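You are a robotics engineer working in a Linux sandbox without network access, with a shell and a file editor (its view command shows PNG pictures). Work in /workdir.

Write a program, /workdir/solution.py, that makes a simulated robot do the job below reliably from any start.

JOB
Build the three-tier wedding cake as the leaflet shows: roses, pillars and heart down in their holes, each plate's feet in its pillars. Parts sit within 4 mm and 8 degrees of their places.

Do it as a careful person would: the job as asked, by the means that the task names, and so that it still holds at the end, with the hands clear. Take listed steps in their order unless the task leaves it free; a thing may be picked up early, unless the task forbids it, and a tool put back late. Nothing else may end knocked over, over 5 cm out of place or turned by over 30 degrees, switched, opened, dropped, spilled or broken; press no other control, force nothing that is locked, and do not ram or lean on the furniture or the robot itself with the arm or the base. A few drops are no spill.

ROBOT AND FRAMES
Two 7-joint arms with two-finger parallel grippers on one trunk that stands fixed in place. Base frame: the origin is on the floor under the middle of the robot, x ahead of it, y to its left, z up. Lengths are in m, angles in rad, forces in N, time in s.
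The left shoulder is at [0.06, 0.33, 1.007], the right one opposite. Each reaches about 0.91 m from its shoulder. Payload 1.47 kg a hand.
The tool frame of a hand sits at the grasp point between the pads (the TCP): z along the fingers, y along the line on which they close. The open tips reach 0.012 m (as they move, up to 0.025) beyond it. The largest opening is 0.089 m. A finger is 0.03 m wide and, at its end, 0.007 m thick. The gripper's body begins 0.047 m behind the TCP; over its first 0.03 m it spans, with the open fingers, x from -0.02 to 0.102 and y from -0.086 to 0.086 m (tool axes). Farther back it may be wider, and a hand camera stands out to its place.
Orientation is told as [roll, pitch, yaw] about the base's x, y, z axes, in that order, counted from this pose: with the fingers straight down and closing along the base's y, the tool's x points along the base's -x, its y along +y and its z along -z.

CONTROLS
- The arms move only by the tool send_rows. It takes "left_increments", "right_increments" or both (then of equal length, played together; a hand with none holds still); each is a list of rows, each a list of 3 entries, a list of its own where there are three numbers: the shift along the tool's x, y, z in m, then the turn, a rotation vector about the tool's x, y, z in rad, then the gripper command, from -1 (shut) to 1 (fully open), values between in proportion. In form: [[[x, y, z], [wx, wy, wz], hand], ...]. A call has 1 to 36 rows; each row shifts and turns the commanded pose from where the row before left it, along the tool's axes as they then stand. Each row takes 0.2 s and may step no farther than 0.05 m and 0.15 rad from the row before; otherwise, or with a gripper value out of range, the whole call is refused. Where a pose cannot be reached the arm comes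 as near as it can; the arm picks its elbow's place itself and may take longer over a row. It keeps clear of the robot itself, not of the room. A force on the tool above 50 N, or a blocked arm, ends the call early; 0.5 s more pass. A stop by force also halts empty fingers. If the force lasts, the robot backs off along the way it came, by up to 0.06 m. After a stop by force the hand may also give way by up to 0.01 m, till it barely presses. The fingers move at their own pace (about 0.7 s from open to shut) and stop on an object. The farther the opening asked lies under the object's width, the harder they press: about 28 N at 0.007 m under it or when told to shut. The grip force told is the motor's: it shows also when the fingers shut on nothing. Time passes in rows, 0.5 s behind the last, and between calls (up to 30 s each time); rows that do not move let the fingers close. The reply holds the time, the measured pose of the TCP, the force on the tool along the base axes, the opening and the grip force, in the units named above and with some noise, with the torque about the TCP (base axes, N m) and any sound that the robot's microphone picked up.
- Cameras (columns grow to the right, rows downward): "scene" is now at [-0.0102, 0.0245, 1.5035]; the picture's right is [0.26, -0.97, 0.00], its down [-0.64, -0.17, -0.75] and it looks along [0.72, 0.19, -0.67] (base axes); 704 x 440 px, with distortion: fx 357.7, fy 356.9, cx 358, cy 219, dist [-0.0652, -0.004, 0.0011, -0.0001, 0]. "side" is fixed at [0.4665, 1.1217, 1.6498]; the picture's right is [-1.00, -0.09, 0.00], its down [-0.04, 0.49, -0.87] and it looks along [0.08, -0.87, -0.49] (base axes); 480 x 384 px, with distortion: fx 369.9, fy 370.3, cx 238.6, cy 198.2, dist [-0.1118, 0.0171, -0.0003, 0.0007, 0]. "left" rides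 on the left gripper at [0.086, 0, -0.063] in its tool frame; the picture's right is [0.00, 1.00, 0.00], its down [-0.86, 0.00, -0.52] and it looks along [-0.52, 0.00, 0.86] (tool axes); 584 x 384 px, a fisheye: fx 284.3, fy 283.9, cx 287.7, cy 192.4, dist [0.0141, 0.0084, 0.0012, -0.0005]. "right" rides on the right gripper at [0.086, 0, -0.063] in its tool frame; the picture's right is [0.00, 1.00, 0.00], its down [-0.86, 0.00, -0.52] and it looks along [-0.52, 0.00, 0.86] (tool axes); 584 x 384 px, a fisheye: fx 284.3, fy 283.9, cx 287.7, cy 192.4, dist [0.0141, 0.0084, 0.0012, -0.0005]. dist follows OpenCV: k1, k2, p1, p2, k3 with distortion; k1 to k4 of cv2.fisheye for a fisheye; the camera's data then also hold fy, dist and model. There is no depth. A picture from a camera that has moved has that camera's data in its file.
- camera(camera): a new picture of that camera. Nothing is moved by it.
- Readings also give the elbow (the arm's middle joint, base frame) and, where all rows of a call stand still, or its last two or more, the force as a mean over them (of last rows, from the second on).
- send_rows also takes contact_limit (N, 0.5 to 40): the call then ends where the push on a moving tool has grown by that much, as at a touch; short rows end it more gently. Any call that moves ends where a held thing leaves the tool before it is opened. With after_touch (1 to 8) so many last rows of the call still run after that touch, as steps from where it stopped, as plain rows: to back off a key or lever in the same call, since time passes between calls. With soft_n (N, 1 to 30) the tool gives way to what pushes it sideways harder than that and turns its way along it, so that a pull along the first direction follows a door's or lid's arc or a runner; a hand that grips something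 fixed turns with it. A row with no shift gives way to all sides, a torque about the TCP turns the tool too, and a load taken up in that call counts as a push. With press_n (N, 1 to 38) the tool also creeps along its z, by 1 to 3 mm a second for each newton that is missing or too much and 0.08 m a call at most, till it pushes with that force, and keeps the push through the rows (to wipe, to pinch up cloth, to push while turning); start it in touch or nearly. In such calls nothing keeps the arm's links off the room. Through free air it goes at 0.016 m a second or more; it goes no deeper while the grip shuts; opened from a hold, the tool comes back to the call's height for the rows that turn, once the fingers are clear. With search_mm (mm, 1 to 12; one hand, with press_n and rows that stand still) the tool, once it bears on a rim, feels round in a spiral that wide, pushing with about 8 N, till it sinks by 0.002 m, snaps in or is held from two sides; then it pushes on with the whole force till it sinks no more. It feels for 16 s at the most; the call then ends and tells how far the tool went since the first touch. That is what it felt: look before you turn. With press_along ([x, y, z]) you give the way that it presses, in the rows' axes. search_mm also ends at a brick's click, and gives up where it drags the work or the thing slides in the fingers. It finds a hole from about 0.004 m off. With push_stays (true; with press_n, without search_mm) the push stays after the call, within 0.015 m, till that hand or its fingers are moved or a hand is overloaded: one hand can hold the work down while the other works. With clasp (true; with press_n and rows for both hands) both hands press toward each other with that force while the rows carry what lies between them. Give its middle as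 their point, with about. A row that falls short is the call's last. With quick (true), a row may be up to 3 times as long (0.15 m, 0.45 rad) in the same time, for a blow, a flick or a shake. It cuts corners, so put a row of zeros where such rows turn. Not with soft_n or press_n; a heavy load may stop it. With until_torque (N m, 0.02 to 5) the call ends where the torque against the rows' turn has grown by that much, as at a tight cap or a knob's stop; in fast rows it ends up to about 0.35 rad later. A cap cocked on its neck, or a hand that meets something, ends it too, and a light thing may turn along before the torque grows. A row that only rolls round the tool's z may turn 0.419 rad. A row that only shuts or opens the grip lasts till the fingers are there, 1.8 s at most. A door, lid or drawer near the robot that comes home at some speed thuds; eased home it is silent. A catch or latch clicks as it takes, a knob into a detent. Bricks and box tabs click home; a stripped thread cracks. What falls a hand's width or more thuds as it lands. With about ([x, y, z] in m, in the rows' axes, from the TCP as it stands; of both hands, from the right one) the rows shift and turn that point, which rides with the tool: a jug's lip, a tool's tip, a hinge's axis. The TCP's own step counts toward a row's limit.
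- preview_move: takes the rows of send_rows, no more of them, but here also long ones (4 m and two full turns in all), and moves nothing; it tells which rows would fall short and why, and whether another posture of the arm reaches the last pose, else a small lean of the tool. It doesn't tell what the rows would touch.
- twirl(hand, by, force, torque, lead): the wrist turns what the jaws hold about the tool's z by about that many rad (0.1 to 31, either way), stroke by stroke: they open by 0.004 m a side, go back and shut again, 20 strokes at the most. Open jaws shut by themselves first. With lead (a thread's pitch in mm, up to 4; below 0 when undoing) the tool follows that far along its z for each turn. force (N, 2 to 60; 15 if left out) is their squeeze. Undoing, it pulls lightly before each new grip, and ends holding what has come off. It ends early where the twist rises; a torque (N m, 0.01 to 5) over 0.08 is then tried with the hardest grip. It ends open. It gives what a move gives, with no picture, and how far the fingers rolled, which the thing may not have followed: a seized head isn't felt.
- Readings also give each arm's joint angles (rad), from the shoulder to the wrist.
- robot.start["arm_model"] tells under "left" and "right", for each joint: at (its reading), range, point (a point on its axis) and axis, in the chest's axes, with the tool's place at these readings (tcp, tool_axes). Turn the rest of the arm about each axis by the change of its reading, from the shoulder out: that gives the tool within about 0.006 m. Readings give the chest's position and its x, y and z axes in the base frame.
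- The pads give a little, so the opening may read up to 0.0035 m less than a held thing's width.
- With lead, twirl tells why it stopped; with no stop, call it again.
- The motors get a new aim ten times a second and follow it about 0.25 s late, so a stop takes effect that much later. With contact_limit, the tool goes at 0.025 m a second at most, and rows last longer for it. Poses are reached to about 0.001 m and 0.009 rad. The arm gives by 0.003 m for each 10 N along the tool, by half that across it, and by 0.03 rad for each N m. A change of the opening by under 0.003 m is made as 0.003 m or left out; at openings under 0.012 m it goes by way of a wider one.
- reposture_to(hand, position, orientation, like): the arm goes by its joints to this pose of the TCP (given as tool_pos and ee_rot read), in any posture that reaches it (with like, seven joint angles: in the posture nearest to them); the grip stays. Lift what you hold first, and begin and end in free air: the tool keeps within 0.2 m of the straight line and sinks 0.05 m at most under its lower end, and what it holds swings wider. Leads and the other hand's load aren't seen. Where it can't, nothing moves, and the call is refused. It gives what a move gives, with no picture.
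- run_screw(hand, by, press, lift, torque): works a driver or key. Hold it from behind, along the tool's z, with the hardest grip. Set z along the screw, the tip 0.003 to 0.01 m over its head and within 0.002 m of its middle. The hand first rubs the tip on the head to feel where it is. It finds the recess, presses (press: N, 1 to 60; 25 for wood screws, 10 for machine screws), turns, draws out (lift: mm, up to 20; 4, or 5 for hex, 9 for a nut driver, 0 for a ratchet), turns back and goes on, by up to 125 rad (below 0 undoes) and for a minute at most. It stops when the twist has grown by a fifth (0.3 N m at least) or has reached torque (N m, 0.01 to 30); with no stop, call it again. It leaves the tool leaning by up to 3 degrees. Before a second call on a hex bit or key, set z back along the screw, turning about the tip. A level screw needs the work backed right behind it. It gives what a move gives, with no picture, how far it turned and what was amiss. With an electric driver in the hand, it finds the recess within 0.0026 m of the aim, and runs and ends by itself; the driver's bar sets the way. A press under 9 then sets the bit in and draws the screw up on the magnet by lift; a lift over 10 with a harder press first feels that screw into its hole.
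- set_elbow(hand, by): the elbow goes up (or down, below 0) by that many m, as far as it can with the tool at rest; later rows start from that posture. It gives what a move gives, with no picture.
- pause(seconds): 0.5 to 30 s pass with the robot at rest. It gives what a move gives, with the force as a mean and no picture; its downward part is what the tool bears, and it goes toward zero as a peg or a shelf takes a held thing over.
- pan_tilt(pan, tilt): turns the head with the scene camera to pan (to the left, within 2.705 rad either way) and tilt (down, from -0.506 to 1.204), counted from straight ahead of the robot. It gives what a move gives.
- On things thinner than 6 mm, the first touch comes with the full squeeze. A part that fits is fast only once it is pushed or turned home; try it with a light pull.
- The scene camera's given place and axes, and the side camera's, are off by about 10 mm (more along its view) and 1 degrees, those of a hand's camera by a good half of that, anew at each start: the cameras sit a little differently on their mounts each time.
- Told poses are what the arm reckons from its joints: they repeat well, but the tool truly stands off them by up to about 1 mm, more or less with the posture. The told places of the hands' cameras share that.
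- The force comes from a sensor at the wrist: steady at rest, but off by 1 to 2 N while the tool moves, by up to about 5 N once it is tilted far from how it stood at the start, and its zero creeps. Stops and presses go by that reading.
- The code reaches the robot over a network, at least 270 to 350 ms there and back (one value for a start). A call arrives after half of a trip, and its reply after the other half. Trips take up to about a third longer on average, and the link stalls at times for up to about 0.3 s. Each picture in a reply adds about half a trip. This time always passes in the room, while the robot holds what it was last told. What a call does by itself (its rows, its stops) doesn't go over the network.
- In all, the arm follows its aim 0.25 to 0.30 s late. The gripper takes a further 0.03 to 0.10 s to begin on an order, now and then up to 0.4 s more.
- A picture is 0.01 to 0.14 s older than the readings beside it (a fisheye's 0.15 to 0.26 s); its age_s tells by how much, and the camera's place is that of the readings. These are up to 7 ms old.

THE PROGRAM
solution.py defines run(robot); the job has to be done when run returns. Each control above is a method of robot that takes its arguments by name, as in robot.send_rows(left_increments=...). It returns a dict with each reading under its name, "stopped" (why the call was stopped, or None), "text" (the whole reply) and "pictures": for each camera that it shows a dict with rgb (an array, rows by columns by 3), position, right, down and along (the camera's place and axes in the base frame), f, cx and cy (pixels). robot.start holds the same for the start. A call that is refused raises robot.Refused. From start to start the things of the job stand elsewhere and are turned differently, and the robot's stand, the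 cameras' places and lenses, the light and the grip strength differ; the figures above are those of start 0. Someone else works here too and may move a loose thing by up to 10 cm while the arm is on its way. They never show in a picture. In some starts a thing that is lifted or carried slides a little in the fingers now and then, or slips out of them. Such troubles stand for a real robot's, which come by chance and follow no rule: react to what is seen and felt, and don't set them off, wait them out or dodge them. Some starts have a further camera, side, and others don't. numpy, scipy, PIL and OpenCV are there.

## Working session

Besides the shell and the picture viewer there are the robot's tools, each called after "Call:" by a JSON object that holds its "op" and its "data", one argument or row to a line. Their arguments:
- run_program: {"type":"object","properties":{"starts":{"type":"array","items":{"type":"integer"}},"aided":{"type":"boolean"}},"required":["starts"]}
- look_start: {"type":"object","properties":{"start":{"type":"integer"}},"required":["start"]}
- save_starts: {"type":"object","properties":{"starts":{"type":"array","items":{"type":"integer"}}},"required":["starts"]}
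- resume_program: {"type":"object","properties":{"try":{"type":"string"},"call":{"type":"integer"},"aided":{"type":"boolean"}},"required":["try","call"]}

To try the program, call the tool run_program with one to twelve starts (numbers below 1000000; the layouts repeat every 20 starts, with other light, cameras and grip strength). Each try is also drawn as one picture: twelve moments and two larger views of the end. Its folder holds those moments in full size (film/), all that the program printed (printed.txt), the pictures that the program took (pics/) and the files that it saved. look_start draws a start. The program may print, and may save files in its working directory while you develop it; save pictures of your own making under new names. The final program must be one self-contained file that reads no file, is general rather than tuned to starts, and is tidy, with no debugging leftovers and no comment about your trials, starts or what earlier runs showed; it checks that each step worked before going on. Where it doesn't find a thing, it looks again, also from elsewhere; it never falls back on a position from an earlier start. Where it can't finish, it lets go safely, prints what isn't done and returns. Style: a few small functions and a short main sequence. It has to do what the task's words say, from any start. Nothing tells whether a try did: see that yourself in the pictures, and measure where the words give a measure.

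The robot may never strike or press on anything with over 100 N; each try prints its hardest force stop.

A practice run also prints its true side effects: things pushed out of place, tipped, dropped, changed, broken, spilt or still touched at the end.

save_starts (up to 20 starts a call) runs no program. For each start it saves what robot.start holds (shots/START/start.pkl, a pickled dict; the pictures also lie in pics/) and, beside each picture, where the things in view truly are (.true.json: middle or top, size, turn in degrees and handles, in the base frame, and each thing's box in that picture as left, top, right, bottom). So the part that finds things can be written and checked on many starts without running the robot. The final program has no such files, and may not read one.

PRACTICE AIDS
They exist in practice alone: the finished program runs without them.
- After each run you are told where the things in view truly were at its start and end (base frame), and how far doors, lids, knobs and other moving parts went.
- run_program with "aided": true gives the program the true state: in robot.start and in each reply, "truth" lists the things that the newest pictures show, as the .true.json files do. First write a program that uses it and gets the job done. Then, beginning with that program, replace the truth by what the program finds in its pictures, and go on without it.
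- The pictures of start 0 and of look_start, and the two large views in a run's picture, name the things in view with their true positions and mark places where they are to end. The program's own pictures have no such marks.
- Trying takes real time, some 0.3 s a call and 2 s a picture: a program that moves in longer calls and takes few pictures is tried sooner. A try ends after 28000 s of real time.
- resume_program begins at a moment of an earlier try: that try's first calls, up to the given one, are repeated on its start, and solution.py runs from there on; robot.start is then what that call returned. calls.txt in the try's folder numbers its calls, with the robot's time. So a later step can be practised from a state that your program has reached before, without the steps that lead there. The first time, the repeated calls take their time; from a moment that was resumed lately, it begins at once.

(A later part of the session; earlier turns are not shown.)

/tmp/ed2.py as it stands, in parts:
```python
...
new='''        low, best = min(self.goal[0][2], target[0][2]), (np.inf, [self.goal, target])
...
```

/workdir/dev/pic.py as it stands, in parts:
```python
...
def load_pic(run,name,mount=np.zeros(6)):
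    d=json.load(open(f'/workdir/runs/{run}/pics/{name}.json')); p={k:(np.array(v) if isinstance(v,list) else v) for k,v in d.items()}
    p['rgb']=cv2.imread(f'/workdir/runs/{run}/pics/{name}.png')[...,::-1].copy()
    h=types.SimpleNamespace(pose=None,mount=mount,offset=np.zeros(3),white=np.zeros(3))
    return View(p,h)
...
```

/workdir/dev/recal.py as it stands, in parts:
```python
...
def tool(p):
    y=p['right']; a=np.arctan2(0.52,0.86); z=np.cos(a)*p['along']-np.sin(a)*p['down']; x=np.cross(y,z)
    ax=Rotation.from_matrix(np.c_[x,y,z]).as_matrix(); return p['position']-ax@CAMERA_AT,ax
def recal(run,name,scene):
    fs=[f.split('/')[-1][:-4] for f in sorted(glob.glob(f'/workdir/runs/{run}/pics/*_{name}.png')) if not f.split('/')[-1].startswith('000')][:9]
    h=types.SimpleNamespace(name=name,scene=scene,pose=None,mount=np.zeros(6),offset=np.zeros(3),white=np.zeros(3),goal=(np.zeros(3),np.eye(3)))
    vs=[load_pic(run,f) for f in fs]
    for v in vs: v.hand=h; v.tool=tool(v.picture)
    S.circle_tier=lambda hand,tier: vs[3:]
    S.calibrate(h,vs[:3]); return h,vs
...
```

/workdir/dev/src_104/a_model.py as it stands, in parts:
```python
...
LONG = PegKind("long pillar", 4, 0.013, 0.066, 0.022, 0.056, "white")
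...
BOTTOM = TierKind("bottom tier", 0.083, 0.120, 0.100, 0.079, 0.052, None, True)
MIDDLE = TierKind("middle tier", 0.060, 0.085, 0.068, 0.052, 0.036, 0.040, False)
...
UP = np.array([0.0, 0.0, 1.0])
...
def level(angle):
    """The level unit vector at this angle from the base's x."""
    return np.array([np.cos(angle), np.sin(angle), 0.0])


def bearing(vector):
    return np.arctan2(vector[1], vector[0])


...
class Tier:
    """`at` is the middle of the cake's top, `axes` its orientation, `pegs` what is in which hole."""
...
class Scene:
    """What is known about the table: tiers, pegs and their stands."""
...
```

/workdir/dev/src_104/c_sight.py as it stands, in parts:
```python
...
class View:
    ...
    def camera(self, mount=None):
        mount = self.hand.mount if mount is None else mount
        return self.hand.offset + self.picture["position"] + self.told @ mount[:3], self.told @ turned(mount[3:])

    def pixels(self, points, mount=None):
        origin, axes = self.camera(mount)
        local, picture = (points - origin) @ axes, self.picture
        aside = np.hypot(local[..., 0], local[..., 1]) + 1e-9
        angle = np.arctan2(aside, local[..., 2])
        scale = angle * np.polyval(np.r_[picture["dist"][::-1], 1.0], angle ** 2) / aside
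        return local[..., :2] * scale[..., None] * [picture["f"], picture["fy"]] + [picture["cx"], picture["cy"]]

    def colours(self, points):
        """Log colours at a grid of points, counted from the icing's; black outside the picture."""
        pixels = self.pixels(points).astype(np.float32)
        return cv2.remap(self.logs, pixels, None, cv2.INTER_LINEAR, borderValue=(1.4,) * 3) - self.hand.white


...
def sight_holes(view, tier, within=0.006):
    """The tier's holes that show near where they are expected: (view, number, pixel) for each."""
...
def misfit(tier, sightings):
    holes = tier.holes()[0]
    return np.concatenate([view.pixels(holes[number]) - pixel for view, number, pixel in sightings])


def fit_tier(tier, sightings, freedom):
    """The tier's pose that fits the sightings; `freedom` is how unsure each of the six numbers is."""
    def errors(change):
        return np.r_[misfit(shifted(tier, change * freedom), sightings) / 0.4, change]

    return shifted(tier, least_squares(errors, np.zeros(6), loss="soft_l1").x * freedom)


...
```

```bash
cd /workdir && cat dev/recal.py && cat src/c_sight.py | head -330
```

```text
import sys,glob,types,numpy as np
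sys.path.insert(0,'/workdir/dev'); sys.path.insert(0,'/workdir')
import solution as S
from pic import *
np.set_printoptions(precision=2,suppress=True,linewidth=200)
def tool(p):
    y=p['right']; a=np.arctan2(0.52,0.86); z=np.cos(a)*p['along']-np.sin(a)*p['down']; x=np.cross(y,z)
    ax=Rotation.from_matrix(np.c_[x,y,z]).as_matrix(); return p['position']-ax@CAMERA_AT,ax
def recal(run,name,scene):
    fs=[f.split('/')[-1][:-4] for f in sorted(glob.glob(f'/workdir/runs/{run}/pics/*_{name}.png')) if not f.split('/')[-1].startswith('000')][:9]
    h=types.SimpleNamespace(name=name,scene=scene,pose=None,mount=np.zeros(6),offset=np.zeros(3),white=np.zeros(3),goal=(np.zeros(3),np.eye(3)))
    vs=[load_pic(run,f) for f in fs]
    for v in vs: v.hand=h; v.tool=tool(v.picture)
    S.circle_tier=lambda hand,tier: vs[3:]
    S.calibrate(h,vs[:3]); return h,vs
if __name__=='__main__':
    for r in sys.argv[1:]:
      for d in sorted(glob.glob('/workdir/runs/'+r+'*')):
        run=d.split('/')[-1]; sc=Scene(); out=run
        for n in('left','right'):
            h,vs=recal(run,n,sc); out+=' | %s %s'%((h.mount[:3]*1e3).round(1),np.degrees(h.mount[3:]).round(1))
        print(out,'off',(h.offset*1e3).round(1),(sc.tiers[BOTTOM].at*1e3).round(1))
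# ---------------------------------------------------------------- sight

class View:
    """A picture of a hand's fisheye camera."""

    def __init__(self, picture, hand):
        self.picture, self.hand, self.tool = picture, hand, hand.pose
        self.logs = np.log(picture["rgb"].astype(np.float32) + 4)
        self.told = Rotation.from_matrix(np.c_[picture["right"], picture["down"], picture["along"]]).as_matrix()

    def camera(self, mount=None):
        mount = self.hand.mount if mount is None else mount
        return self.hand.offset + self.picture["position"] + self.told @ mount[:3], self.told @ turned(mount[3:])

    def pixels(self, points, mount=None):
        origin, axes = self.camera(mount)
        local, picture = (points - origin) @ axes, self.picture
        aside = np.hypot(local[..., 0], local[..., 1]) + 1e-9
        angle = np.arctan2(aside, local[..., 2])
        scale = angle * np.polyval(np.r_[picture["dist"][::-1], 1.0], angle ** 2) / aside
        return local[..., :2] * scale[..., None] * [picture["f"], picture["fy"]] + [picture["cx"], picture["cy"]]

    def colours(self, points):
        """Log colours at a grid of points, counted from the icing's; black outside the picture."""
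        pixels = self.pixels(points).astype(np.float32)
        return cv2.remap(self.logs, pixels, None, cv2.INTER_LINEAR, borderValue=(1.4,) * 3) - self.hand.white


def grid(centre, half, cell, axes=np.eye(3)):
    """Points of a rectangle in the plane of the first two axes."""
    u, v = (np.arange(-int(h / cell), int(h / cell) + 1) * cell for h in np.broadcast_to(half, 2))
    return centre + u[:, None, None] * axes[:, 0] + v[None, :, None] * axes[:, 1]


def brightness(colours):
    return np.exp(colours.mean(axis=-1)).astype(np.float32)


def likeness(colours, name):
    """From 0 to 1: how much each point has the named colour."""
    red, gold, light = colours[..., 0] - colours[..., 1], colours[..., 1] - colours[..., 2], colours[..., 1]
    limits = {"red": [(red - 0.7) / 0.2],
              "pink": [(red - 0.2) / 0.2, (0.8 - red) / 0.1, (0.05 - gold) / 0.1, (-0.85 - light) / 0.2],
              "petal": [(red - 0.2) / 0.25, (0.1 - gold) / 0.1],
              "gold": [(gold - 0.32) / 0.2],
              "white": [(light + 0.4) / 0.7, (0.1 - gold) / 0.06, (0.1 - red) / 0.06]}[name]
    return np.clip(np.min(limits, axis=0) + 0.5, 0, 1).astype(np.float32)


def ring_mean(image, inner, outer, cell):
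    """At each point, the image's mean over a ring around it."""
    reach = int(outer / cell) + 1
    radius = np.hypot(*np.mgrid[-reach:reach + 1, -reach:reach + 1]) * cell
    kernel = np.clip(np.minimum(outer - radius, radius - inner if inner else cell) / cell + 0.5, 0, 1)
    return cv2.filter2D(image, -1, kernel / kernel.sum())


def peak(score, points):
    """The highest score and its place."""
    index = np.unravel_index(score.argmax(), score.shape)
    return score[index], points[index]


def dark_spots(view, points):
    """Round dark spots on icing within a grid of points: their places, and which are wide."""
    cell = norm(points[1, 0] - points[0, 0])
    image = brightness(view.colours(points))
    kernel = np.ones((int(0.02 / cell) | 1,) * 2)
    ground = cv2.morphologyEx(cv2.GaussianBlur(image, (0, 0), 0.0005 / cell), cv2.MORPH_CLOSE, kernel)
    excess = 0.78 - image / ground
    count, labels, stats, _ = cv2.connectedComponentsWithStats((excess > 0).astype(np.uint8))
    places, wide = [], []
    for label in range(1, count):
        left, top, width, height, area = stats[label]
        window = np.s_[top:top + height, left:left + width]
        diameter = 2 * cell * np.sqrt(area / np.pi)
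        if (0.004 < diameter < 0.02 and 0.6 < width / height < 1.6 and area > 0.62 * width * height
                and ground[window].min() > 0.45 * np.percentile(ground, 95)):
            weight = np.minimum(excess[window], 0.15) * (labels[window] == label)
            places.append(np.tensordot(weight, points[window], 2) / weight.sum())
            wide.append(diameter > 0.0108)
    return np.reshape(places, (-1, 3)), np.array(wide, bool)


def table_grid(height, cell):
    """Points over all that the arms can reach in front of the robot."""
    return grid(np.array([0.76, 0.0, height]), (0.26, 0.62), cell)


def search_tier(view, kind, points, near_yaw=0.0, needed=6):
    """Finds a tier by so many holes of its pattern, seen anywhere near the height of these points."""
    places, wide = dark_spots(view, points)
    spots = places[:, 0] + 1j * places[:, 1]
    holes = Tier(kind, np.zeros(3), 0.0).holes()[0]
    model = holes[:, 0] + 1j * holes[:, 1]
    best = needed - 1, None, None
    for first, second in permutations(spots[wide], 2):
        factor = (second - first) / (model[-1] - model[-2])
        centre = first - factor * model[-2]
        if 0.87 < abs(factor) < 1.15:
            hits = (abs(centre + factor * model[:, None] - spots).min(axis=1) < 0.004).sum()
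            best = max(best, (hits, centre, factor), key=lambda item: item[0])
    _, centre, factor = best
    if centre is None:
        return None
    origin = view.camera()[0]
    seen = np.array([centre.real, centre.imag, points[0, 0, 2]])
    return Tier(kind, origin + (seen - origin) / abs(factor), nearest_turn(np.angle(factor), np.pi / 2, near_yaw))


def sight_holes(view, tier, within=0.006):
    """The tier's holes that show near where they are expected: (view, number, pixel) for each."""
    places, wide = dark_spots(view, grid(tier.at, tier.kind.cake + within, 0.0004, tier.axes))
    sightings = []
    for number, (hole, is_wide) in enumerate(zip(*tier.holes())):
        away = norm(places - hole, axis=1) + (wide != is_wide)
        if len(away) and away.min() < within:
            sightings.append((view, number, view.pixels(places[away.argmin()])))
    return sightings


def shifted(tier, change):
    """A copy of the tier, shifted and turned by six numbers."""
    copy = Tier(tier.kind, tier.at + change[:3], 0.0)
    copy.axes = turned(change[3:]) @ tier.axes
    return copy


def spun(tier, angle):
    """A copy of the tier, turned about its own axis."""
    return shifted(tier, np.r_[0, 0, 0, angle * tier.axes[:, 2]])


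def misfit(tier, sightings):
    holes = tier.holes()[0]
    return np.concatenate([view.pixels(holes[number]) - pixel for view, number, pixel in sightings])


def fit_tier(tier, sightings, freedom):
    """The tier's pose that fits the sightings; `freedom` is how unsure each of the six numbers is."""
    def errors(change):
        return np.r_[misfit(shifted(tier, change * freedom), sightings) / 0.4, change]

    return shifted(tier, least_squares(errors, np.zeros(6), loss="soft_l1").x * freedom)


def search_fingertips(view, points):
    """The point of a grid across and along the shut fingers where their dark bar ends."""
    across, along = np.mgrid[-20:21, -48:49] * norm(points[1, 0] - points[0, 0])
    bar = (abs(across) < 0.0045) * (along < 0) * np.exp(along / 0.015)
    ahead = (abs(across) < 0.0045) & (along > 0) & (along < 0.002)
    beside = (abs(abs(across) - 0.008) < 0.0012) & (abs(along + 0.003) < 0.003)
    kernel = bar / bar.sum() - ahead / ahead.sum() / 2 - beside / beside.sum() / 2
    dark = (brightness(view.colours(points)) < 0.55).astype(np.float32)
    value, place = peak(cv2.filter2D(dark, -1, kernel, borderType=cv2.BORDER_CONSTANT), points)
    log("fingertips", value)  # DEV
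    if value < 0.6:
        raise Trouble(f"the {view.hand.name} fingertips do not show")
    return place


def sight_fingertips(view):
    """The pixel of the middle of the shut fingers' front edge, seen against icing, and its place."""
    place, axes = view.tool
    tip, cell, plane = place + axes @ [FINGER_HALF_WIDTH, 0, tip_length(0)], 0.0002, axes[:, [1, 2, 0]]
    points = grid(search_fingertips(view, grid(tip, (0.02, 0.035), 0.0005, plane)), (0.009, 0.004), cell, plane)
    image = brightness(view.colours(points))
    dark = np.clip((np.percentile(image, 85) - image) / np.ptp(np.percentile(image, [15, 85])) * 2 - 0.5, 0, 1)
    across = dark[:, :12].mean(axis=1)
    middle = np.average(np.arange(len(across)), weights=across)
    length = dark[np.add.outer([-22, 14], np.arange(9)).ravel() + int(middle)].mean(axis=0).sum()
    return view.pixels(points[0, 0] + cell * (middle * axes[:, 1] + (length - 0.5) * axes[:, 2])), tip


def fit_mount(findings, last):
    """The camera's mounting and the level tier's pose that the (view, tier) pairs and the fingertips agree on.

    What they disagree by is counted at the tool, where the arm's readings are a little off in each posture.
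    """
    (pixel, tip), rough = sight_fingertips(last), findings[-1][1]

    def errors(x):
        rows = [x[:3] / 0.005, x[3:6] / radians(0.45), (last.pixels(tip, x[:6]) - pixel) / 0.3]
        for view, seen in findings:
            (told_at, told), (origin, axes) = view.camera(), view.camera(x[:6])
            place = origin + axes @ told.T @ (seen.at - told_at)
            twist = turn_of(axes @ told.T @ seen.axes @ turned(-x[9] * UP))
            rows += [(place - x[6:9] + np.cross(twist, view.tool[0] - place)) / 0.0006, twist / radians(0.15)]
        return np.concatenate(rows)

    fit = least_squares(errors, np.r_[np.zeros(6), rough.at, rough.yaw], x_scale=0.001)
    log(last.hand.name, "mount", fit.x[:6] * 1e3, "n", len(findings), "rms", np.sqrt(np.mean(fit.fun ** 2)), "max", abs(fit.fun).max())  # DEV
    return fit.x[:6], Tier(rough.kind, fit.x[6:9], fit.x[9])


def mark_height(kind):
    """The height at which a peg is looked for."""
    return kind.height * (1.0 if kind.colour == "white" else 0.75)


def heart_score(view, points):
    """How well the heart, facing the robot, shows: gold within its outline and none around it."""
    across, score = np.arange(-24, 25) * norm(points[1, 0] - points[0, 0]), 0.0
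    for rise, half_width in ((-0.020, 0.012), (0.0, 0.022), (0.034, 0.0)):
        inside, outside = abs(across) < half_width, abs(across) > 1.3 * half_width
        kernel = inside / max(1, inside.sum()) - 0.7 * outside / outside.sum()
        score = score + cv2.filter2D(likeness(view.colours(points + rise * UP), "gold"), -1, kernel[None]) / 2
    return cv2.blur(score, (7, 1))


def peg_score(view, kind, points):
    """Up to 1: how well a standing peg of this kind shows at each point."""
    if kind is HEART:
        return heart_score(view, points)
    cell, radius = norm(points[1, 0] - points[0, 0]), kind.radius
    image = likeness(view.colours(points), kind.colour)
    if kind.colour == "white":
        dark = ring_mean(image, 0, 0.006, cell) + ring_mean(image, radius + 0.001, radius + 0.004, cell)
        return ring_mean(image, 0.0075, radius - 0.001, cell) - dark / 2
    return ring_mean(image, 0, 0.85 * radius, cell) - ring_mean(image, 1.25 * radius, 1.7 * radius, cell)


def search_pegs(views, kind, seat, count, taken):
    """Up to `count` standing pegs that two views agree on, away from the (place, radius) pairs taken."""
    points = table_grid(seat + mark_height(kind), 0.0015)
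    score = np.sort([peg_score(view, kind, points) for view in views], axis=0)[-2]
    found = []
    for _ in range(count):
        for place, radius in taken + [(peg.at, 0.02) for peg in found]:
            score[norm(points[..., :2] - place[:2], axis=-1) < radius + 0.01] = 0
        value, place = peak(score, points)
        log("search", kind.name, value, place)  # DEV
        if value > 0.35:
            found.append(Peg(kind, np.r_[place[:2], seat]))
    return found


def circle_score(view, points, radii):
    """Up to 1: how well edges run along circles of these radii around each point."""
    cell = norm(points[1, 0] - points[0, 0])
    image = cv2.GaussianBlur(view.colours(points).mean(axis=-1).astype(np.float32), (0, 0), 0.0005 / cell)
    slope = np.tensordot([1, 1j], np.gradient(image, cell), 1)
    edges = slope ** 2 / (abs(slope) ** 2 + 35.0 ** 2)
    reach = int(max(radii) / cell) + 4
    around = np.tensordot([1, 1j], np.mgrid[-reach:reach + 1, -reach:reach + 1], 1) * cell
    rings = [np.exp(-((abs(around) - radius) / 0.0004) ** 2) for radius in radii]
    kernel = np.mean([ring / ring.sum() for ring in rings], axis=0) * np.exp(2j * np.angle(around))
    return sum(cv2.filter2D(part(edges).copy(), -1, part(kernel).copy()) for part in (np.real, np.imag))


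def socket_score(view, kind, points):
    """How well a pillar's top with its socket shows at each point."""
    return circle_score(view, points, (SOCKET_RADIUS - 0.001, SOCKET_RADIUS, kind.radius - 0.0003))


def centre_peg(view, kind, near):
    """The exact place and yaw of a peg seen from above, or None if it doesn't stand there."""
    height, cell = mark_height(kind), 0.0002
    points = grid(near + height * UP, kind.radius + 0.016, cell)
    away = norm(points[..., :2] - near[:2], axis=-1)
    if kind.colour == "white":
        value, place = peak(socket_score(view, kind, points) * (away < 0.012), points)
        log("socket", value, (place - height * UP - near) * 1e3)  # DEV
        return (place - height * UP, 0.0) if value > 0.42 else None
    image = likeness(view.colours(points), "gold" if kind.colour == "gold" else "petal")
    outlines = cv2.findContours((cv2.blur(image, (5, 5)) > 0.5).astype(np.uint8),
                                cv2.RETR_EXTERNAL, cv2.CHAIN_APPROX_SIMPLE)[0]
    mask = np.zeros(image.shape, np.uint8)
    cv2.drawContours(mask, sorted(outlines, key=cv2.contourArea)[-1:], -1, 1, cv2.FILLED)
    spots = points[mask > 0] - height * UP
    share = len(spots) * cell ** 2 / (np.pi * kind.radius ** 2)
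    log("blob", kind.name, share, (spots.mean(axis=0) - near) * 1e3 if len(spots) else "")  # DEV
    if kind is HEART:
        return centre_heart(spots) if 0.12 < share < 0.45 else None
    return (spots.mean(axis=0) - kind.radius * ROSE_BULGE, 0.0) if 0.55 < share < 1.25 else None


def centre_heart(spots):
    """The heart's place and the way it faces, from the points of its two lobes."""
    lobes = spots[norm(spots - spots.mean(axis=0), axis=1) > 0.012]
    middle = lobes.mean(axis=0)
    wide = np.linalg.svd(lobes - middle, full_matrices=False)[2][0]
    middle += wide * np.percentile((lobes - middle) @ wide, [2, 98]).mean()
    return middle, nearest_turn(bearing(wide) + np.pi / 2, np.pi)


def lone_holes(view, height):
    """The narrow holes at this height that have nothing but icing around them."""
    places, wide = dark_spots(view, table_grid(height, 0.001))
    for place in places[~wide]:
        points = grid(place, 0.036, 0.001)
        around = abs(norm(points - place, axis=-1) - 0.023) < 0.013
        if (likeness(view.colours(points), "white")[around] > 0.3).mean() > 0.97:
            yield place


def search_top_tier(views, height, others):
    """Finds the top tier by its single hole, which two views have to agree on."""
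    found = [place for view in views for place in lone_holes(view, height)
             if all(norm((place - other.at)[:2]) > other.kind.cake + 0.02 for other in others)]
    pair = min(combinations(found, 2), key=lambda pair: norm(pair[0] - pair[1]), default=None)
    if pair is None or norm(pair[0] - pair[1]) > 0.005:
        return None
    return Tier(TOP, np.mean(pair, axis=0), others[0].yaw)


def outline_score(view, tier):
    """How well white ends at the outlines of a tier's top and plate."""
    kind, around = tier.kind, np.array([level(angle) for angle in radians(np.arange(0, 360, 10))])
    rings = np.array([around * (radius + margin) - depth * UP for margin in (-0.004, 0.004)
                      for radius, depth in ((kind.cake, 0.003), (kind.plate, kind.height - 0.002))])
    return likeness(view.colours(tier.at + rings @ tier.axes.T), "white").mean(axis=1) @ [1, 1, -1, -1]


def garland_turn(view, tier):
    """The least turn about its own axis that brings the eight swags of a tier's garland to where they show."""
    origin = tier.axes.T @ (view.camera()[0] - tier.at)
    angles = bearing(origin) + radians(np.arange(-45, 45, 0.5))
    depths = np.arange(0.005, 0.034, 0.0003)
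    around = np.array([level(angle) for angle in angles]) * (tier.kind.cake + 0.001)
    colours = view.colours(tier.at + (around[:, None] - depths[:, None] * UP) @ tier.axes.T)
    gold = np.clip(colours[..., 1] - colours[..., 2] - 0.1, 0, None) ** 2 + 1e-9
    sag = gold @ depths / gold.sum(axis=1)
    wave = np.mean((sag.mean() - sag) * np.exp(8j * angles))
    log("garland", abs(wave), np.degrees(np.angle(wave) / 8))  # DEV
    return np.angle(wave) / 8 if abs(wave) > 0.001 else 0.0
```

```bash
cd /workdir && ls runs/104_start463284/pics | grep png | tr '\n' ' '; cat runs/104_start463284/pics/$(ls runs/104_start463284/pics | grep json | sed -n 30p)
```

```text
000_left.png 000_right.png 000_scene.png 000_side.png 011_left.png 014_left.png 018_left.png 022_left.png 024_left.png 027_left.png 029_left.png 032_left.png 034_left.png 043_right.png 047_right.png 050_right.png 054_right.png 056_right.png 059_right.png 061_right.png 064_right.png 066_right.png 075_right.png 084_right.png 090_right.png 095_right.png 103_right.png 110_right.png 116_right.png 124_right.png 130_right.png 136_right.png 144_right.png 150_right.png 154_right.png 163_right.png 171_right.png 180_left.png 188_left.png 193_left.png 198_left.png 209_left.png 214_left.png 219_left.png 230_left.png 235_left.png 240_left.png 246_left.png 252_left.png 259_right.png 260_left.png 283_right.png 285_right.png 289_right.png 292_right.png 300_right.png 308_right.png 313_right.png 317_right.png 325_right.png 330_right.png 335_right.png 342_right.png 348_right.png 352_right.png 359_right.png 365_right.png 373_left.png 381_left.png 386_left.png 390_left.png 398_left.png 403_left.png 407_left.png 414_left.png 420_left.png 424_left.png 430_left.png 435_left.png 443_left.png 444_right.png 456_left.png 459_left.png 463_left.png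 465_left.png 477_right.png 485_right.png 490_right.png {"position": [0.6951, -0.0015, 0.9912], "right": [0.404, -0.9148, -0.001], "down": [-0.8241, -0.3634, -0.4346], "along": [0.3971, 0.1764, -0.9007], "f": 284.3, "cx": 287.7, "cy": 192.4, "fy": 283.9, "dist": [0.0141, 0.0084, 0.0012, -0.0005], "model": "fisheye", "age_s": 0.194}
```

```bash
cd /workdir && cat > dev/track.py <<'E'
import sys; sys.path.insert(0,'/workdir/dev')
from recal import *
from multiprocessing import Pool
S.log=lambda *a:0
def job(run):
    sc=Scene(); H={}
    for n in('left','right'): H[n],_=recal(run,n,sc)
    b=sc.tiers[BOTTOM]; out=[run+' bottom %s'%(b.at*1e3).round(1)]
    m=Tier(MIDDLE,b.at+(LONG.height+MIDDLE.height)*UP,b.yaw)
    for f in sorted(glob.glob(f'/workdir/runs/{run}/pics/*t.png')):
        f=f.split('/')[-1][:-4]
        if int(f[:3])<70: continue
        v=load_pic(run,f); v.hand=H[f[4:]]; v.tool=tool(v.picture)
        for t in (b,m):
            try: s=sight_holes(v,t,0.009)
            except Exception as e: s=[]
            if len(s)>=2:
                seen=fit_tier(t,s,np.array([0.01,0.01,0.0005,1e-4,1e-4,0.01]))
                r=abs(misfit(seen,s)).max()
                if r<2: out.append('  %-10s %-12s n=%d %s yaw %.1f res %.1f'%(f,t.kind.name,len(s),((seen.at-t.at)*1e3).round(1),np.degrees(seen.yaw-t.yaw),r))
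    return '\n'.join(out)
if __name__=='__main__':
    print('\n'.join(Pool(2).map(job,sys.argv[1:])))
E
python dev/track.py 104_start463284
```

```text
104_start463284 bottom [777.8  34.9 821.1]
  075_right  bottom tier  n=9 [-0.2 -0.4 -0.4] yaw 0.1 res 0.1
  084_right  bottom tier  n=4 [ 0.2 -0.6 -0.3] yaw 0.1 res 0.2
  095_right  bottom tier  n=5 [-0.2 -0.8 -0.1] yaw 0.1 res 0.1
  103_right  bottom tier  n=7 [ 0.1 -0.8  0. ] yaw 0.0 res 0.1
  110_right  bottom tier  n=3 [ 0.2 -0.7  0.1] yaw 0.1 res 0.1
  116_right  bottom tier  n=7 [-0.3 -0.2 -0.4] yaw 0.2 res 0.2
  124_right  bottom tier  n=5 [-0.2 -0.3 -0.3] yaw 0.1 res 0.1
  136_right  bottom tier  n=2 [-0.6 -1.2 -0. ] yaw -0.1 res 0.1
  144_right  bottom tier  n=6 [-0.1 -0.7 -0.2] yaw 0.1 res 0.1
  150_right  bottom tier  n=2 [ 0.  -0.8 -0.2] yaw 0.1 res 0.2
  163_right  bottom tier  n=5 [-0.  -0.1 -0.1] yaw 0.1 res 0.1
  171_right  bottom tier  n=2 [-0.  -0.4 -0.1] yaw 0.1 res 0.1
  180_left   bottom tier  n=2 [-0.2 -1.   0. ] yaw -0.0 res 0.0
  188_left   bottom tier  n=2 [ 0.  -0.2 -0.1] yaw -0.0 res 0.1
  198_left   bottom tier  n=2 [-0.5 -0.7  0. ] yaw -0.1 res 0.1
  209_left   bottom tier  n=2 [-0.1 -0.3  0. ] yaw -0.0 res 0.0
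  219_left   bottom tier  n=2 [ 0.  -0.3  0. ] yaw -0.1 res 0.1
  230_left   bottom tier  n=2 [ 0.  -0.3 -0. ] yaw -0.0 res 0.1
  285_right  middle tier  n=5 [-0.5 -0.8 10.9] yaw -0.3 res 0.3
  289_right  middle tier  n=8 [-0.7 -0.8 -1.1] yaw -0.2 res 0.2
  292_right  middle tier  n=8 [-0.8 -0.8 -1.1] yaw -0.2 res 0.2
  308_right  middle tier  n=5 [-0.  -0.7 -0.8] yaw -0.2 res 0.2
  325_right  middle tier  n=6 [ 0.4 -0.5 -0.6] yaw -0.1 res 0.3
  330_right  middle tier  n=2 [ 0.4 -0.1 -0.1] yaw 0.1 res 0.2
  342_right  middle tier  n=6 [ 0.6 -1.  -1. ] yaw -0.1 res 0.3
  348_right  middle tier  n=2 [ 0.3  0.2 -0.3] yaw -0.0 res 0.4
  359_right  middle tier  n=5 [-0.4  0.9 -0.4] yaw -0.0 res 0.3
  365_right  middle tier  n=2 [-0.1  0.7 -0.2] yaw 0.2 res 0.2
  381_left   middle tier  n=2 [-0.8 -3.5 -0.1] yaw 0.2 res 0.2
  398_left   middle tier  n=2 [-0.8 -3.6 -0.2] yaw 0.2 res 0.3
  414_left   middle tier  n=2 [-0.8 -3.8 -0.1] yaw 0.1 res 0.2
```

```bash
cd /workdir && python - <<'E'
from PIL import Image
d='runs/104_start463284/pics/'
fs=['359_right','365_right','373_left','381_left']
im=Image.new('RGB',(584*2,384*2))
for i,f in enumerate(fs): im.paste(Image.open(d+f+'.png'),(584*(i%2),384*(i//2)))
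im.save('dev/m.png')
E
cat src/b_hand.py
```

```text
# ---------------------------------------------------------------- the hands

CAMERA_AT = np.array([0.086, 0.0, -0.063])
FINGER_HALF_WIDTH = 0.015
JOINT_STRIDES = (0.6, 0.7), (0.1, 0.2), (0.04, 0.1)  # shorter moves by the joints keep nearer to the straight way


def tip_length(gap):
    """How far the fingertips reach beyond the TCP."""
    return np.interp(gap, [0.0, 0.03, 0.06, 0.089], [0.024, 0.0245, 0.0205, 0.012])


def box_points(*spans):
    axes = [np.linspace(a, b, int(abs(b - a) / 0.014) + 2) for a, b in spans]
    return np.stack(np.meshgrid(*axes), axis=-1).reshape(-1, 3)


def gripper_points(gap):
    """Points that fill the gripper, its camera and the wrist, in the tool frame."""
    tip, pad, width = tip_length(gap), gap / 2, (-FINGER_HALF_WIDTH, FINGER_HALF_WIDTH)
    half = np.vstack([
        box_points(width, (pad, pad + 0.007), (tip - 0.013, tip)),
        box_points(width, (pad, pad + 0.015), (tip - 0.032, tip - 0.013)),
        box_points(width, (pad, pad + 0.030), (tip - 0.055, tip - 0.034)),
        box_points(width, (0.0, 0.056 + 0.34 * gap), (-0.056, -0.042)),
        box_points((-0.020, 0.020), (0.0, 0.052), (-0.077, -0.047)),
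        box_points((-0.038, 0.038), (0.0, 0.045), (-0.230, -0.080)),
        box_points((-0.062, -0.038), (0.0, 0.018), (-0.120, -0.082)),
        box_points((0.040, 0.105), (0.0, 0.020), (-0.085, -0.050))])
    return np.vstack([half, half * [1, -1, 1]])


class Arm:
    """The kinematics of one arm."""

    PULL = np.array([0.2, 0.2, 0.2, 0.2, 1.0, 0.2, 0.2])  # toward the liked posture; the forearm's roll matters most

    def __init__(self, start, name):
        model = start["arm_model"][name]
        chest, origin = np.array(start["chest axes"]).T, np.array(start["chest position"])
        self.side = 1 if name == "left" else -1
        self.zero, self.limits = np.array(model["at"]), np.array(model["range"])
        self.points = np.array(model["point"]) @ chest.T + origin
        self.axes = np.array(model["axis"]) @ chest.T
        self.axes /= norm(self.axes, axis=1, keepdims=True)
        self.tcp, self.tool = chest @ model["tcp"] + origin, chest @ np.array(model["tool_axes"]).T
        self.shoulder = self.points[0]

    def forward(self, joints):
        """The tool's place and axes, and the Jacobian."""
        rotation, shift, points, axes = np.eye(3), np.zeros(3), [], []
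        steps = turned(self.axes * (joints - self.zero)[:, None])
        for point, axis, step in zip(self.points, self.axes, steps):
            points.append(rotation @ point + shift)
            axes.append(rotation @ axis)
            shift, rotation = shift + rotation @ (point - step @ point), rotation @ step
        tcp, axes = rotation @ self.tcp + shift, np.array(axes)
        return tcp, rotation @ self.tool, np.vstack([np.cross(axes, tcp - points).T, 0.3 * axes.T])

    def posture(self, place, axes, like=None):
        """Joint angles for a pose, by default with the elbow up, or None where it is out of easy reach."""
        roll = 0.8 * abs(axes[2, 1])  # with one finger over the other, this keeps the wrist's motor off the table
        elbow_up = [-self.side * bearing(place - self.shoulder), 0.6, 0, 2.0, roll, -0.3, 0]
        liked = np.array(elbow_up if like is None else like)
        joints = liked.copy()
        for step in range(70):
            tcp, tool, jacobian = self.forward(joints)
            error = np.r_[place - tcp, 0.3 * turn_of(axes @ tool.T)]
            inverse = jacobian.T @ np.linalg.inv(jacobian @ jacobian.T + 1e-4 * np.eye(6))
            change = inverse @ error
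            if step < 40:
                change += (np.eye(7) - inverse @ jacobian) @ (self.PULL * (liked - joints))
            elif norm(error) < 1e-4:
                return joints if joints[3] > 0.75 or like is not None else None
            change *= 0.3 / max(0.3, abs(change).max())
            joints = np.clip(joints + change, self.limits[:, 0] + 0.05, self.limits[:, 1] - 0.05)
        return None


def between(first, second, step, turn):
    """Poses along the straight way from one pose to another, the last one included."""
    shift, twist = second[0] - first[0], turn_of(first[1].T @ second[1])
    count = int(max(norm(shift) / step, norm(twist) / turn)) + 1
    return [(first[0] + shift * part, first[1] @ turned(twist * part))
            for part in np.arange(1, count + 1) / count]


class Hand:
    """One arm with its gripper and camera. A pose is a pair of place and axes."""

    def __init__(self, robot, name, scene):
        self.robot, self.name, self.scene = robot, name, scene
        self.arm = Arm(robot.start, name)
        self.side = self.arm.side
        self.mount = np.zeros(6)  # the camera's shift and turn from where it is told to be
        self.offset = np.zeros(3)  # brings this arm's readings into the scene's frame
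        self.white = np.zeros(3)  # the colour of icing in this camera
        self.calibrated = False
        self.load, self.load_points = None, np.zeros((0, 3))
        self.read(robot.start)
        self.goal, self.opening = self.pose, self.gap

    def read(self, reply):
        self.axes = Rotation.from_euler("xyz", reply[self.name + "_ee_rot"]).as_matrix() @ FINGERS_DOWN
        self.place = self.offset + reply[self.name + "_tool_pos"]
        self.pose = self.place, self.axes
        self.gap = reply[self.name + "_finger_gap"]
        self.force = np.array(reply[self.name + "_force"])
        self.joints = np.array(reply[self.name + "_joint angles"])
        self.reply = reply  # DEV

    def follow(self, poses, **options):
        """Plays one row for each pose. Returns why the arm stopped early, if it did."""
        grip = float(np.clip(self.opening / 0.0445 - 1, -1, 1))
        for first in range(0, len(poses), 36):
            rows, begun = [], self.goal[0]
            for place, axes in poses[first:first + 36]:
                was_at, was = self.goal
                rows.append([(was.T @ (place - was_at)).tolist(), turn_of(was.T @ axes).tolist(), grip])
                self.goal = place, axes
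            reply = self.robot.send_rows(**{self.name + "_increments": rows}, **options)
            self.read(reply)
            log(self.name, "rows", len(rows), "at", self.place, "err", (self.place - self.goal[0]) * 1e3, "q", self.joints.round(2), "F", self.force, "gap", self.gap, "t", reply["clock"], "G", reply[self.name + "_grasp_force"], reply["stopped"] or "")  # DEV
            if reply["stopped"] and "row's line" in reply["stopped"]:
                line = self.goal[0] - begun
                self.goal = begun + line * (line @ (self.place - begun)) / (line @ line), self.goal[1]
            elif reply["stopped"]:
                self.goal = self.pose
            if reply["stopped"]:
                return reply["stopped"]
        return None

    def move(self, *poses, step=0.035, turn=0.12):
        """Goes straight from pose to pose and checks that it arrived."""
        way = [row for pair in zip((self.goal,) + poses, poses) for row in between(*pair, step, turn)]
        stopped = self.follow(way)
        if stopped or norm(self.place - poses[-1][0]) > 0.008:
            self.goal = self.pose
            raise Trouble(f"the {self.name} arm did not arrive ({stopped or 'it fell short'})")
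        place, axes = self.goal  # rows are relative, so the goal is drawn to the readings lest it drift
        self.goal = (place + self.place) / 2, axes @ turned(turn_of(axes.T @ self.axes) / 2)

    def raised(self, height):
        return self.goal[0] + height * UP, self.goal[1]

    def set_gap(self, opening):
        if opening != self.opening:
            self.opening = opening
            self.follow([self.goal])

    def release(self, opening):
        self.load, self.load_points = None, np.zeros((0, 3))
        self.set_gap(opening)

    def reposture(self, place, axes):
        """Goes to a pose by the joints, into the elbow-up posture."""
        joints = self.arm.posture(place, axes)
        if joints is None:
            raise Trouble(f"the {self.name} arm cannot reach there")
        angles = Rotation.from_matrix(axes @ FINGERS_DOWN).as_euler("xyz")
        reply = self.robot.reposture_to(hand=self.name, position=(place - self.offset).tolist(),
                                        orientation=angles.tolist(), like=joints.tolist())
        self.read(reply)
        self.goal = (place, axes) if norm(self.place - place) < 0.003 else self.pose
        log(self.name, "reposture", self.place, "err", (self.place - place) * 1e3, "q", self.joints.round(2), "dq", abs(self.joints - joints).max().round(2), "gap", self.gap, "t", self.reply["clock"], self.reply["stopped"] or "")  # DEV
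        if reply["stopped"]:
            raise Trouble(f"the {self.name} arm was stopped ({reply['stopped']})")

    def gaps(self, pose, opening, without=None):
        points = np.vstack([gripper_points(opening), self.load_points])
        return self.scene.gaps(pose[0] + points @ pose[1].T, without or self.load)

    def swept(self, first, second, stride):
        """The poses on a way by the joints, or None where it leaves the arm's reach."""
        stops = [self.arm.posture(*first, like=self.joints)]
        stops += [self.arm.posture(*pose) for pose in between(first, second, *stride)]
        if any(joints is None for joints in stops):
            return None
        return [self.arm.forward(joints)[:2] for a, b in zip(stops, stops[1:])
                for joints in np.linspace(a, b, int(abs(b - a).max() / 0.04) + 2)]

    def route(self, target, stride=None):
        """The lowest pair of poses over here and over the target between which the way is clear.

        The way is straight or, with a stride, one by the joints.
        """
        opening = max(self.opening, self.gap)
        room = 0.035 if isinstance(self.load, Tier) else 0.015  # a tier may sag in the fingers
        wanted = np.minimum(room, np.minimum(*(self.gaps(p, opening) for p in (self.goal, target))) - 0.003)
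        low, best = min(self.goal[0][2], target[0][2]), (np.inf, [self.goal, target])
        ways = [[self.goal, target]] + [
            [(np.r_[place[:2] - back * level(bearing(axes[:, 2]))[:2], max(place[2], low + rise)], axes)
             for place, axes in (self.goal, target)]
            for rise, back in product(np.arange(0.03, 0.45, 0.035), (0.0, 0.06) if stride else (0.0,))]
        for first, second in ways:
            middle = self.swept(first, second, stride) if stride else between(first, second, 0.015, 0.1)
            if middle:
                poses = between(self.goal, first, 0.015, 1) + middle + between(second, target, 0.015, 1)
                shortfall = max((wanted - self.gaps(pose, opening)).max() for pose in poses)
                if shortfall <= 0:
                    return first, second
                best = min(best, (shortfall, [first, second]), key=lambda option: option[0])
        log("route falls short by", best[0])  # DEV
        return best[1]

    def travel(self, target):
        """Goes to a pose by the joints, so that the wrist never turns over on the way."""
        for stride in JOINT_STRIDES:
            first, second = self.route(target, stride)
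            if norm(first[0] - self.goal[0]) > 0.001:
                self.move(first)
            with suppress(self.robot.Refused):
                for pose in between(first, second, *stride):
                    self.reposture(*pose)
                break
            log("REFUSED reposture", stride)  # DEV
        else:
            self.carry(target)
        self.move(target)  # even where nothing is left to go, this lets the arm stop swaying

    def carry(self, target):
        """Goes to a pose slowly and without tilting what it holds."""
        self.move(*self.route(target), target, step=0.015, turn=0.05)

    def unfold(self):
        """Rolls the wrist to the middle of its range: the camera comes to the front."""
        self.move((self.goal[0], turned(-self.joints[6] * self.arm.axes[6]) @ self.goal[1]))

    def rest(self, back_out=0.0):
        """Goes to its own side of the table, clear of everything."""
        place = np.array([0.66, 0.47 * self.side, self.scene.mat + 0.2])
        if norm(self.place - place) > 0.02:
            if back_out:
                self.move((self.goal[0] - back_out * self.axes[:, 2], self.goal[1]), step=0.01)
            self.travel((place, aim(radians(10) * self.side, radians(60))))

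    def heading_to(self, place):
        return bearing(place - self.arm.shoulder)

    def look(self):
        view = View(self.robot.camera(camera=self.name)["pictures"][self.name], self)
        keep(self, view)  # DEV
        return view


def facing(target, axes, distance, up=10, aside=0):
    """The pose that shows a target so many degrees above and beside the camera's axis."""
    pitch = radians(up) - np.arctan2(0.52, 0.86)
    ray = np.array([np.sin(pitch), np.tan(radians(aside)), np.cos(pitch)])
    return target - axes @ (CAMERA_AT + distance * ray / norm(ray)), axes
```

View /workdir/dev/m.png

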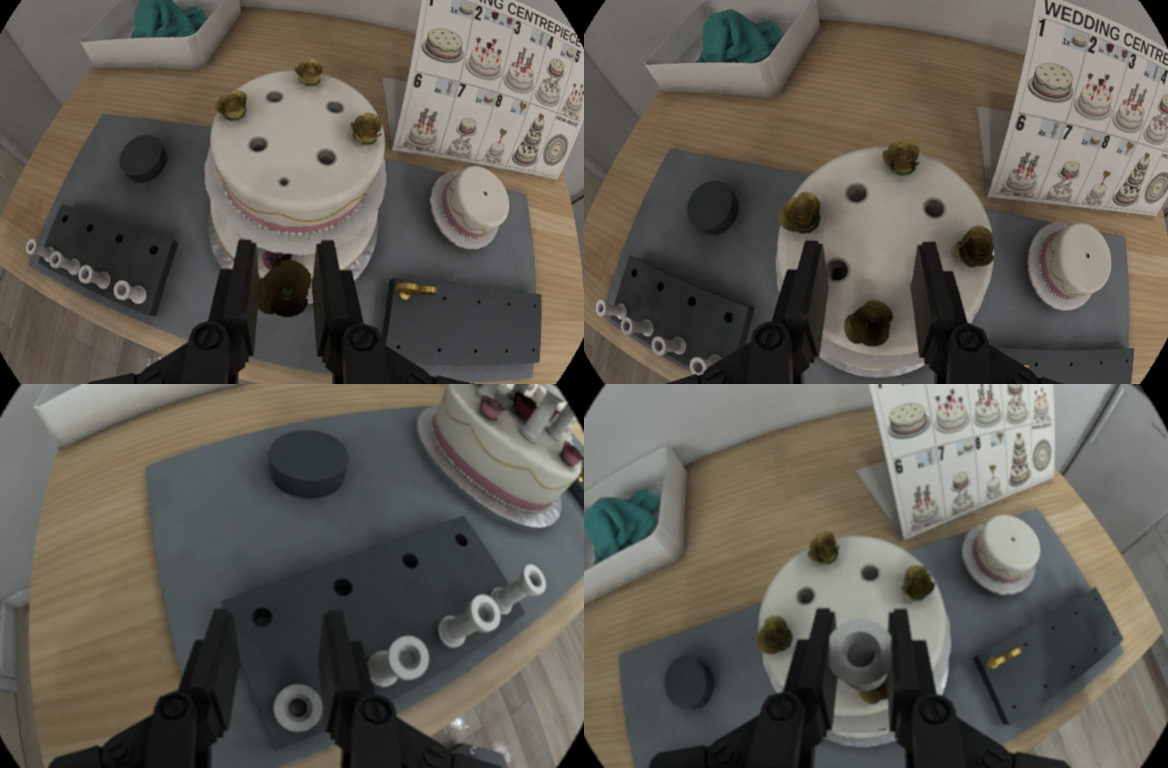

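```bash
cd /workdir && cat src/a_model.py | sed -n 1,200p
```

```text
"""Builds the three-tier wedding cake of the leaflet with two arms and their hand cameras."""
from collections import namedtuple
from contextlib import suppress
from itertools import combinations, permutations, product

import cv2
import numpy as np
from numpy import radians
from numpy.linalg import norm
from scipy.optimize import least_squares
from scipy.spatial.transform import Rotation

# ---------------------------------------------------------------- the kit

# A peg is anything that stands in a hole. Its heights count from the surface it stands on.
PegKind = namedtuple("PegKind", "name count radius height pin grip colour")
RED = PegKind("red rose", 1, 0.021, 0.028, 0.020, 0.031, "red")
PINK = PegKind("pink rose", 4, 0.016, 0.021, 0.020, 0.029, "pink")
YELLOW = PegKind("yellow rose", 4, 0.0135, 0.017, 0.020, 0.029, "gold")
LONG = PegKind("long pillar", 4, 0.013, 0.066, 0.022, 0.056, "white")
SHORT = PegKind("short pillar", 4, 0.012, 0.046, 0.022, 0.038, "white")
HEART = PegKind("heart", 1, 0.025, 0.054, 0.020, 0.046, "gold")
PILLARS = LONG, SHORT
PEG_KINDS = (RED, PINK, YELLOW, HEART) + PILLARS

# Radii of the plate, the cake, the rings of rose holes and pillar holes, and the riser it waits on.
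TierKind = namedtuple("TierKind", "name height plate cake roses pillars riser centre_hole")
BOTTOM = TierKind("bottom tier", 0.083, 0.120, 0.100, 0.079, 0.052, None, True)
MIDDLE = TierKind("middle tier", 0.060, 0.085, 0.068, 0.052, 0.036, 0.040, False)
TOP = TierKind("top tier", 0.056, 0.065, 0.048, None, None, 0.026, True)

HOLDER_HEIGHT = 0.023
RISER_HEIGHT = 0.025
PLATE_THICKNESS = 0.004
FOOT_LENGTH = 0.006
SOCKET_RADIUS = 0.007
ROSE_BULGE = np.array([0.0, 0.1, 0.0])  # a bloom's outline is lopsided by this share of its radius
USUAL_WORK_HEIGHT = 0.82  # only starts the search; the true height is measured

UP = np.array([0.0, 0.0, 1.0])
FINGERS_DOWN = np.diag([-1.0, 1.0, -1.0])


class Trouble(Exception):
    """A step did not work."""


def turned(vector):
    return Rotation.from_rotvec(vector).as_matrix()


def turn_of(matrix):
    return Rotation.from_matrix(matrix).as_rotvec()


def level(angle):
    """The level unit vector at this angle from the base's x."""
    return np.array([np.cos(angle), np.sin(angle), 0.0])


def bearing(vector):
    return np.arctan2(vector[1], vector[0])


def nearest_turn(angle, period, near=0.0):
    return near + (angle - near + period / 2) % period - period / 2


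def aim(heading, tilt, roll=0.0):
    """Tool axes with the fingers `tilt` from straight down; without roll the camera is on top."""
    ahead = level(heading)
    z = np.sin(tilt) * ahead - np.cos(tilt) * UP
    y = np.cross(ahead, UP)
    return np.column_stack([np.cross(y, z), y, z]) @ turned([0, 0, roll])


class Peg:
    """A peg that waits in its holder."""

    def __init__(self, kind, at):
        self.kind, self.at, self.yaw = kind, np.array(at, float), 0.0


class Tier:
    """`at` is the middle of the cake's top, `axes` its orientation, `pegs` what is in which hole."""

    def __init__(self, kind, at, yaw):
        self.kind, self.at, self.axes = kind, np.array(at, float), turned(yaw * UP)
        self.pegs, self.placed, self.handled = {}, kind is BOTTOM, False

    def settle(self, seen):
        """Takes over the place and the yaw of a measured copy."""
        self.at, self.axes = seen.at, turned(seen.yaw * UP)

    @property
    def yaw(self):
        return bearing(self.axes[:, 0])

    def ring(self, radius, phase):
        if radius is None:
            return []
        return [self.at + self.axes @ level(phase + i * np.pi / 2) * radius for i in range(4)]

    def rose_holes(self):
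        return [self.at] * self.kind.centre_hole + self.ring(self.kind.roses, 0.0)

    def pillar_holes(self):
        return self.ring(self.kind.pillars, np.pi / 4)

    def holes(self):
        """The places of all holes, and which of them are the wide ones."""
        narrow, wide = self.rose_holes(), self.pillar_holes()
        return np.array(narrow + wide), np.arange(len(narrow + wide)) >= len(narrow)


class Scene:
    """What is known about the table: tiers, pegs and their stands."""

    def __init__(self):
        self.tiers, self.pegs, self.stands = {}, [], []
        self.mat = USUAL_WORK_HEIGHT - BOTTOM.height
        self.unconfirmed = None  # hand, kind, hole and tool axes of a peg that is let go but not yet seen in place

    def is_placed(self, kind):
        return kind in self.tiers and self.tiers[kind].placed

    def is_untouched(self, kind):
        return kind not in self.tiers or not self.tiers[kind].handled

    def left_over(self, kind):
        """How many pegs of this kind are not in the cake yet."""
        return kind.count - sum(list(tier.pegs.values()).count(kind) for tier in self.tiers.values())

    def columns(self, without=None):
        """Everything as upright cylinders, the mat first: rows of x, y, radius, top."""
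        rows = [(0.0, 0.0, 9.0, self.mat)] + self.stands
        for tier in self.tiers.values():
            if tier is not without:
                x, y, z = tier.at
                rows.append((x, y, tier.kind.cake, z))
                rows.append((x, y, tier.kind.plate, z - tier.kind.height + 0.008))
                if tier.handled and not tier.placed:  # it may lean on any side of its riser
                    rows.append((x, y, tier.kind.plate + 0.04, z + 0.02))
                holes = tier.holes()[0]
                rows += [(*holes[number][:2], kind.radius, z + kind.height) for number, kind in tier.pegs.items()]
        rows += [(*peg.at[:2], peg.kind.radius, peg.at[2] + peg.kind.height)
                 for peg in self.pegs if peg is not without]
        return np.array(rows)

    def gaps(self, points, without=None):
        """How far these points stay from each thing."""
        columns = self.columns(without)
        aside = np.hypot(points[:, :1] - columns[:, 0], points[:, 1:2] - columns[:, 1]) - columns[:, 2]
        above = points[:, 2:] - columns[:, 3]
        return np.maximum(aside, above).min(axis=0)
```

```bash
cd /workdir && cat > dev/track2.py <<'E'
import sys; sys.path.insert(0,'/workdir/dev')
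from recal import *
S.log=lambda *a:0
run=sys.argv[1]
sc=Scene(); H={}
for n in('left','right'): H[n],_=recal(run,n,sc)
b=sc.tiers[BOTTOM]
for f in sorted(glob.glob(f'/workdir/runs/{run}/pics/*t.png')):
    f=f.split('/')[-1][:-4]
    if int(f[:3])<170: continue
    v=load_pic(run,f); v.hand=H[f[4:]]; v.tool=tool(v.picture)
    c=b.at-(BOTTOM.height-0.003)*UP
    o=v.camera()[0]; a0=bearing(o-c)
    ang=a0+radians(np.arange(-80,81,4)); rr=np.arange(-0.012,0.012,0.0002)+BOTTOM.plate
    P=c+np.array([level(a) for a in ang])[:,None]*rr[None,:,None]
    col=v.colours(P); im=col.mean(-1); g=-np.gradient(cv2.GaussianBlur(im.astype(np.float32),(7,1),0),axis=1)
    px=v.pixels(P[:,60]); ok=(px[:,0]>5)&(px[:,0]<579)&(px[:,1]>5)&(px[:,1]<379)&(im[:,-10:].mean(1)<-0.6)&(im[:,-10:].mean(1)>-2.0)&(im[:,:10].mean(1)>im[:,-10:].mean(1)+0.3)
    r=rr[g.argmax(1)]-BOTTOM.plate
    if ok.sum()<14: continue
    A=np.c_[np.cos(ang),np.sin(ang)][ok]
    x=least_squares(lambda x:(A@x-r[ok])*1e3,[0,0],loss='soft_l1',f_scale=0.3,x_scale=1e-3)
    print(f,ok.sum(),'from %4.0f'%np.degrees(a0),(x.x*1e3).round(1),'res %.2f'%np.median(abs(x.fun)))
E
python dev/track2.py 104_start463284
```

```text
171_right 17 from  180 [-2.6  1.6] res 1.32
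193_left 15 from  -44 [2.3 0.2] res 0.48
198_left 24 from  107 [ 1.4 -7.7] res 0.54
214_left 17 from   44 [  3.4 -11.6] res 1.55
219_left 33 from  112 [ 0.6 -5.3] res 0.60
230_left 21 from -177 [ 0.2 -3. ] res 0.61
240_left 33 from  118 [-0.2 -3.2] res 0.41
246_left 23 from  152 [-0.5 -3.9] res 0.74
259_right 26 from -153 [-1.3 -1.5] res 0.45
260_left 31 from  105 [ 0.6 -5. ] res 0.51
283_right 22 from -153 [-2.3 -0.7] res 0.69
285_right 23 from -153 [-1.7 -1.1] res 0.72
289_right 21 from -153 [-0.2 -1.7] res 0.45
292_right 28 from -153 [-2.  -1.1] res 0.63
300_right 27 from -110 [-0.4  6.5] res 0.49
313_right 21 from    0 [1.  3.2] res 0.71
317_right 24 from -106 [1.1 8.3] res 0.37
325_right 16 from  165 [-1.2 -2.8] res 0.46
330_right 27 from   88 [ 3.9 -0.7] res 1.90
335_right 18 from -103 [ 2.2 10.5] res 0.27
342_right 15 from -141 [-2.2  2.9] res 1.12
348_right 19 from  -88 [ 0.6 -2.7] res 1.26
359_right 18 from -172 [ 0.2 -2. ] res 1.12
365_right 15 from  178 [-1.7 -1.6] res 0.24
381_left 15 from  177 [-3.1 -6.8] res 0.51
386_left 19 from  -47 [ 2.3 -2.5] res 0.84
403_left 17 from   41 [ 2.  -4.8] res 1.91
407_left 19 from  124 [  1.4 -14. ] res 0.31
424_left 23 from  132 [  0.9 -11.6] res 0.35
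430_left 16 from  154 [-1.8 -7.4] res 0.28
435_left 14 from  140 [-6.1 -5.2] res 0.65
443_left 19 from  160 [-2.3 -5.5] res 0.76
444_right 30 from -101 [-1.4  0.1] res 0.45
456_left 20 from  160 [-2.7 -4.9] res 1.08
459_left 18 from  160 [-1.7 -6.8] res 0.62
463_left 19 from  160 [-2.3 -5.1] res 0.64
465_left 18 from  160 [-1.8 -6.4] res 0.46
477_right 19 from -116 [-2.4 -2.8] res 0.97
485_right 30 from -177 [-1.5 -4.5] res 0.65
```

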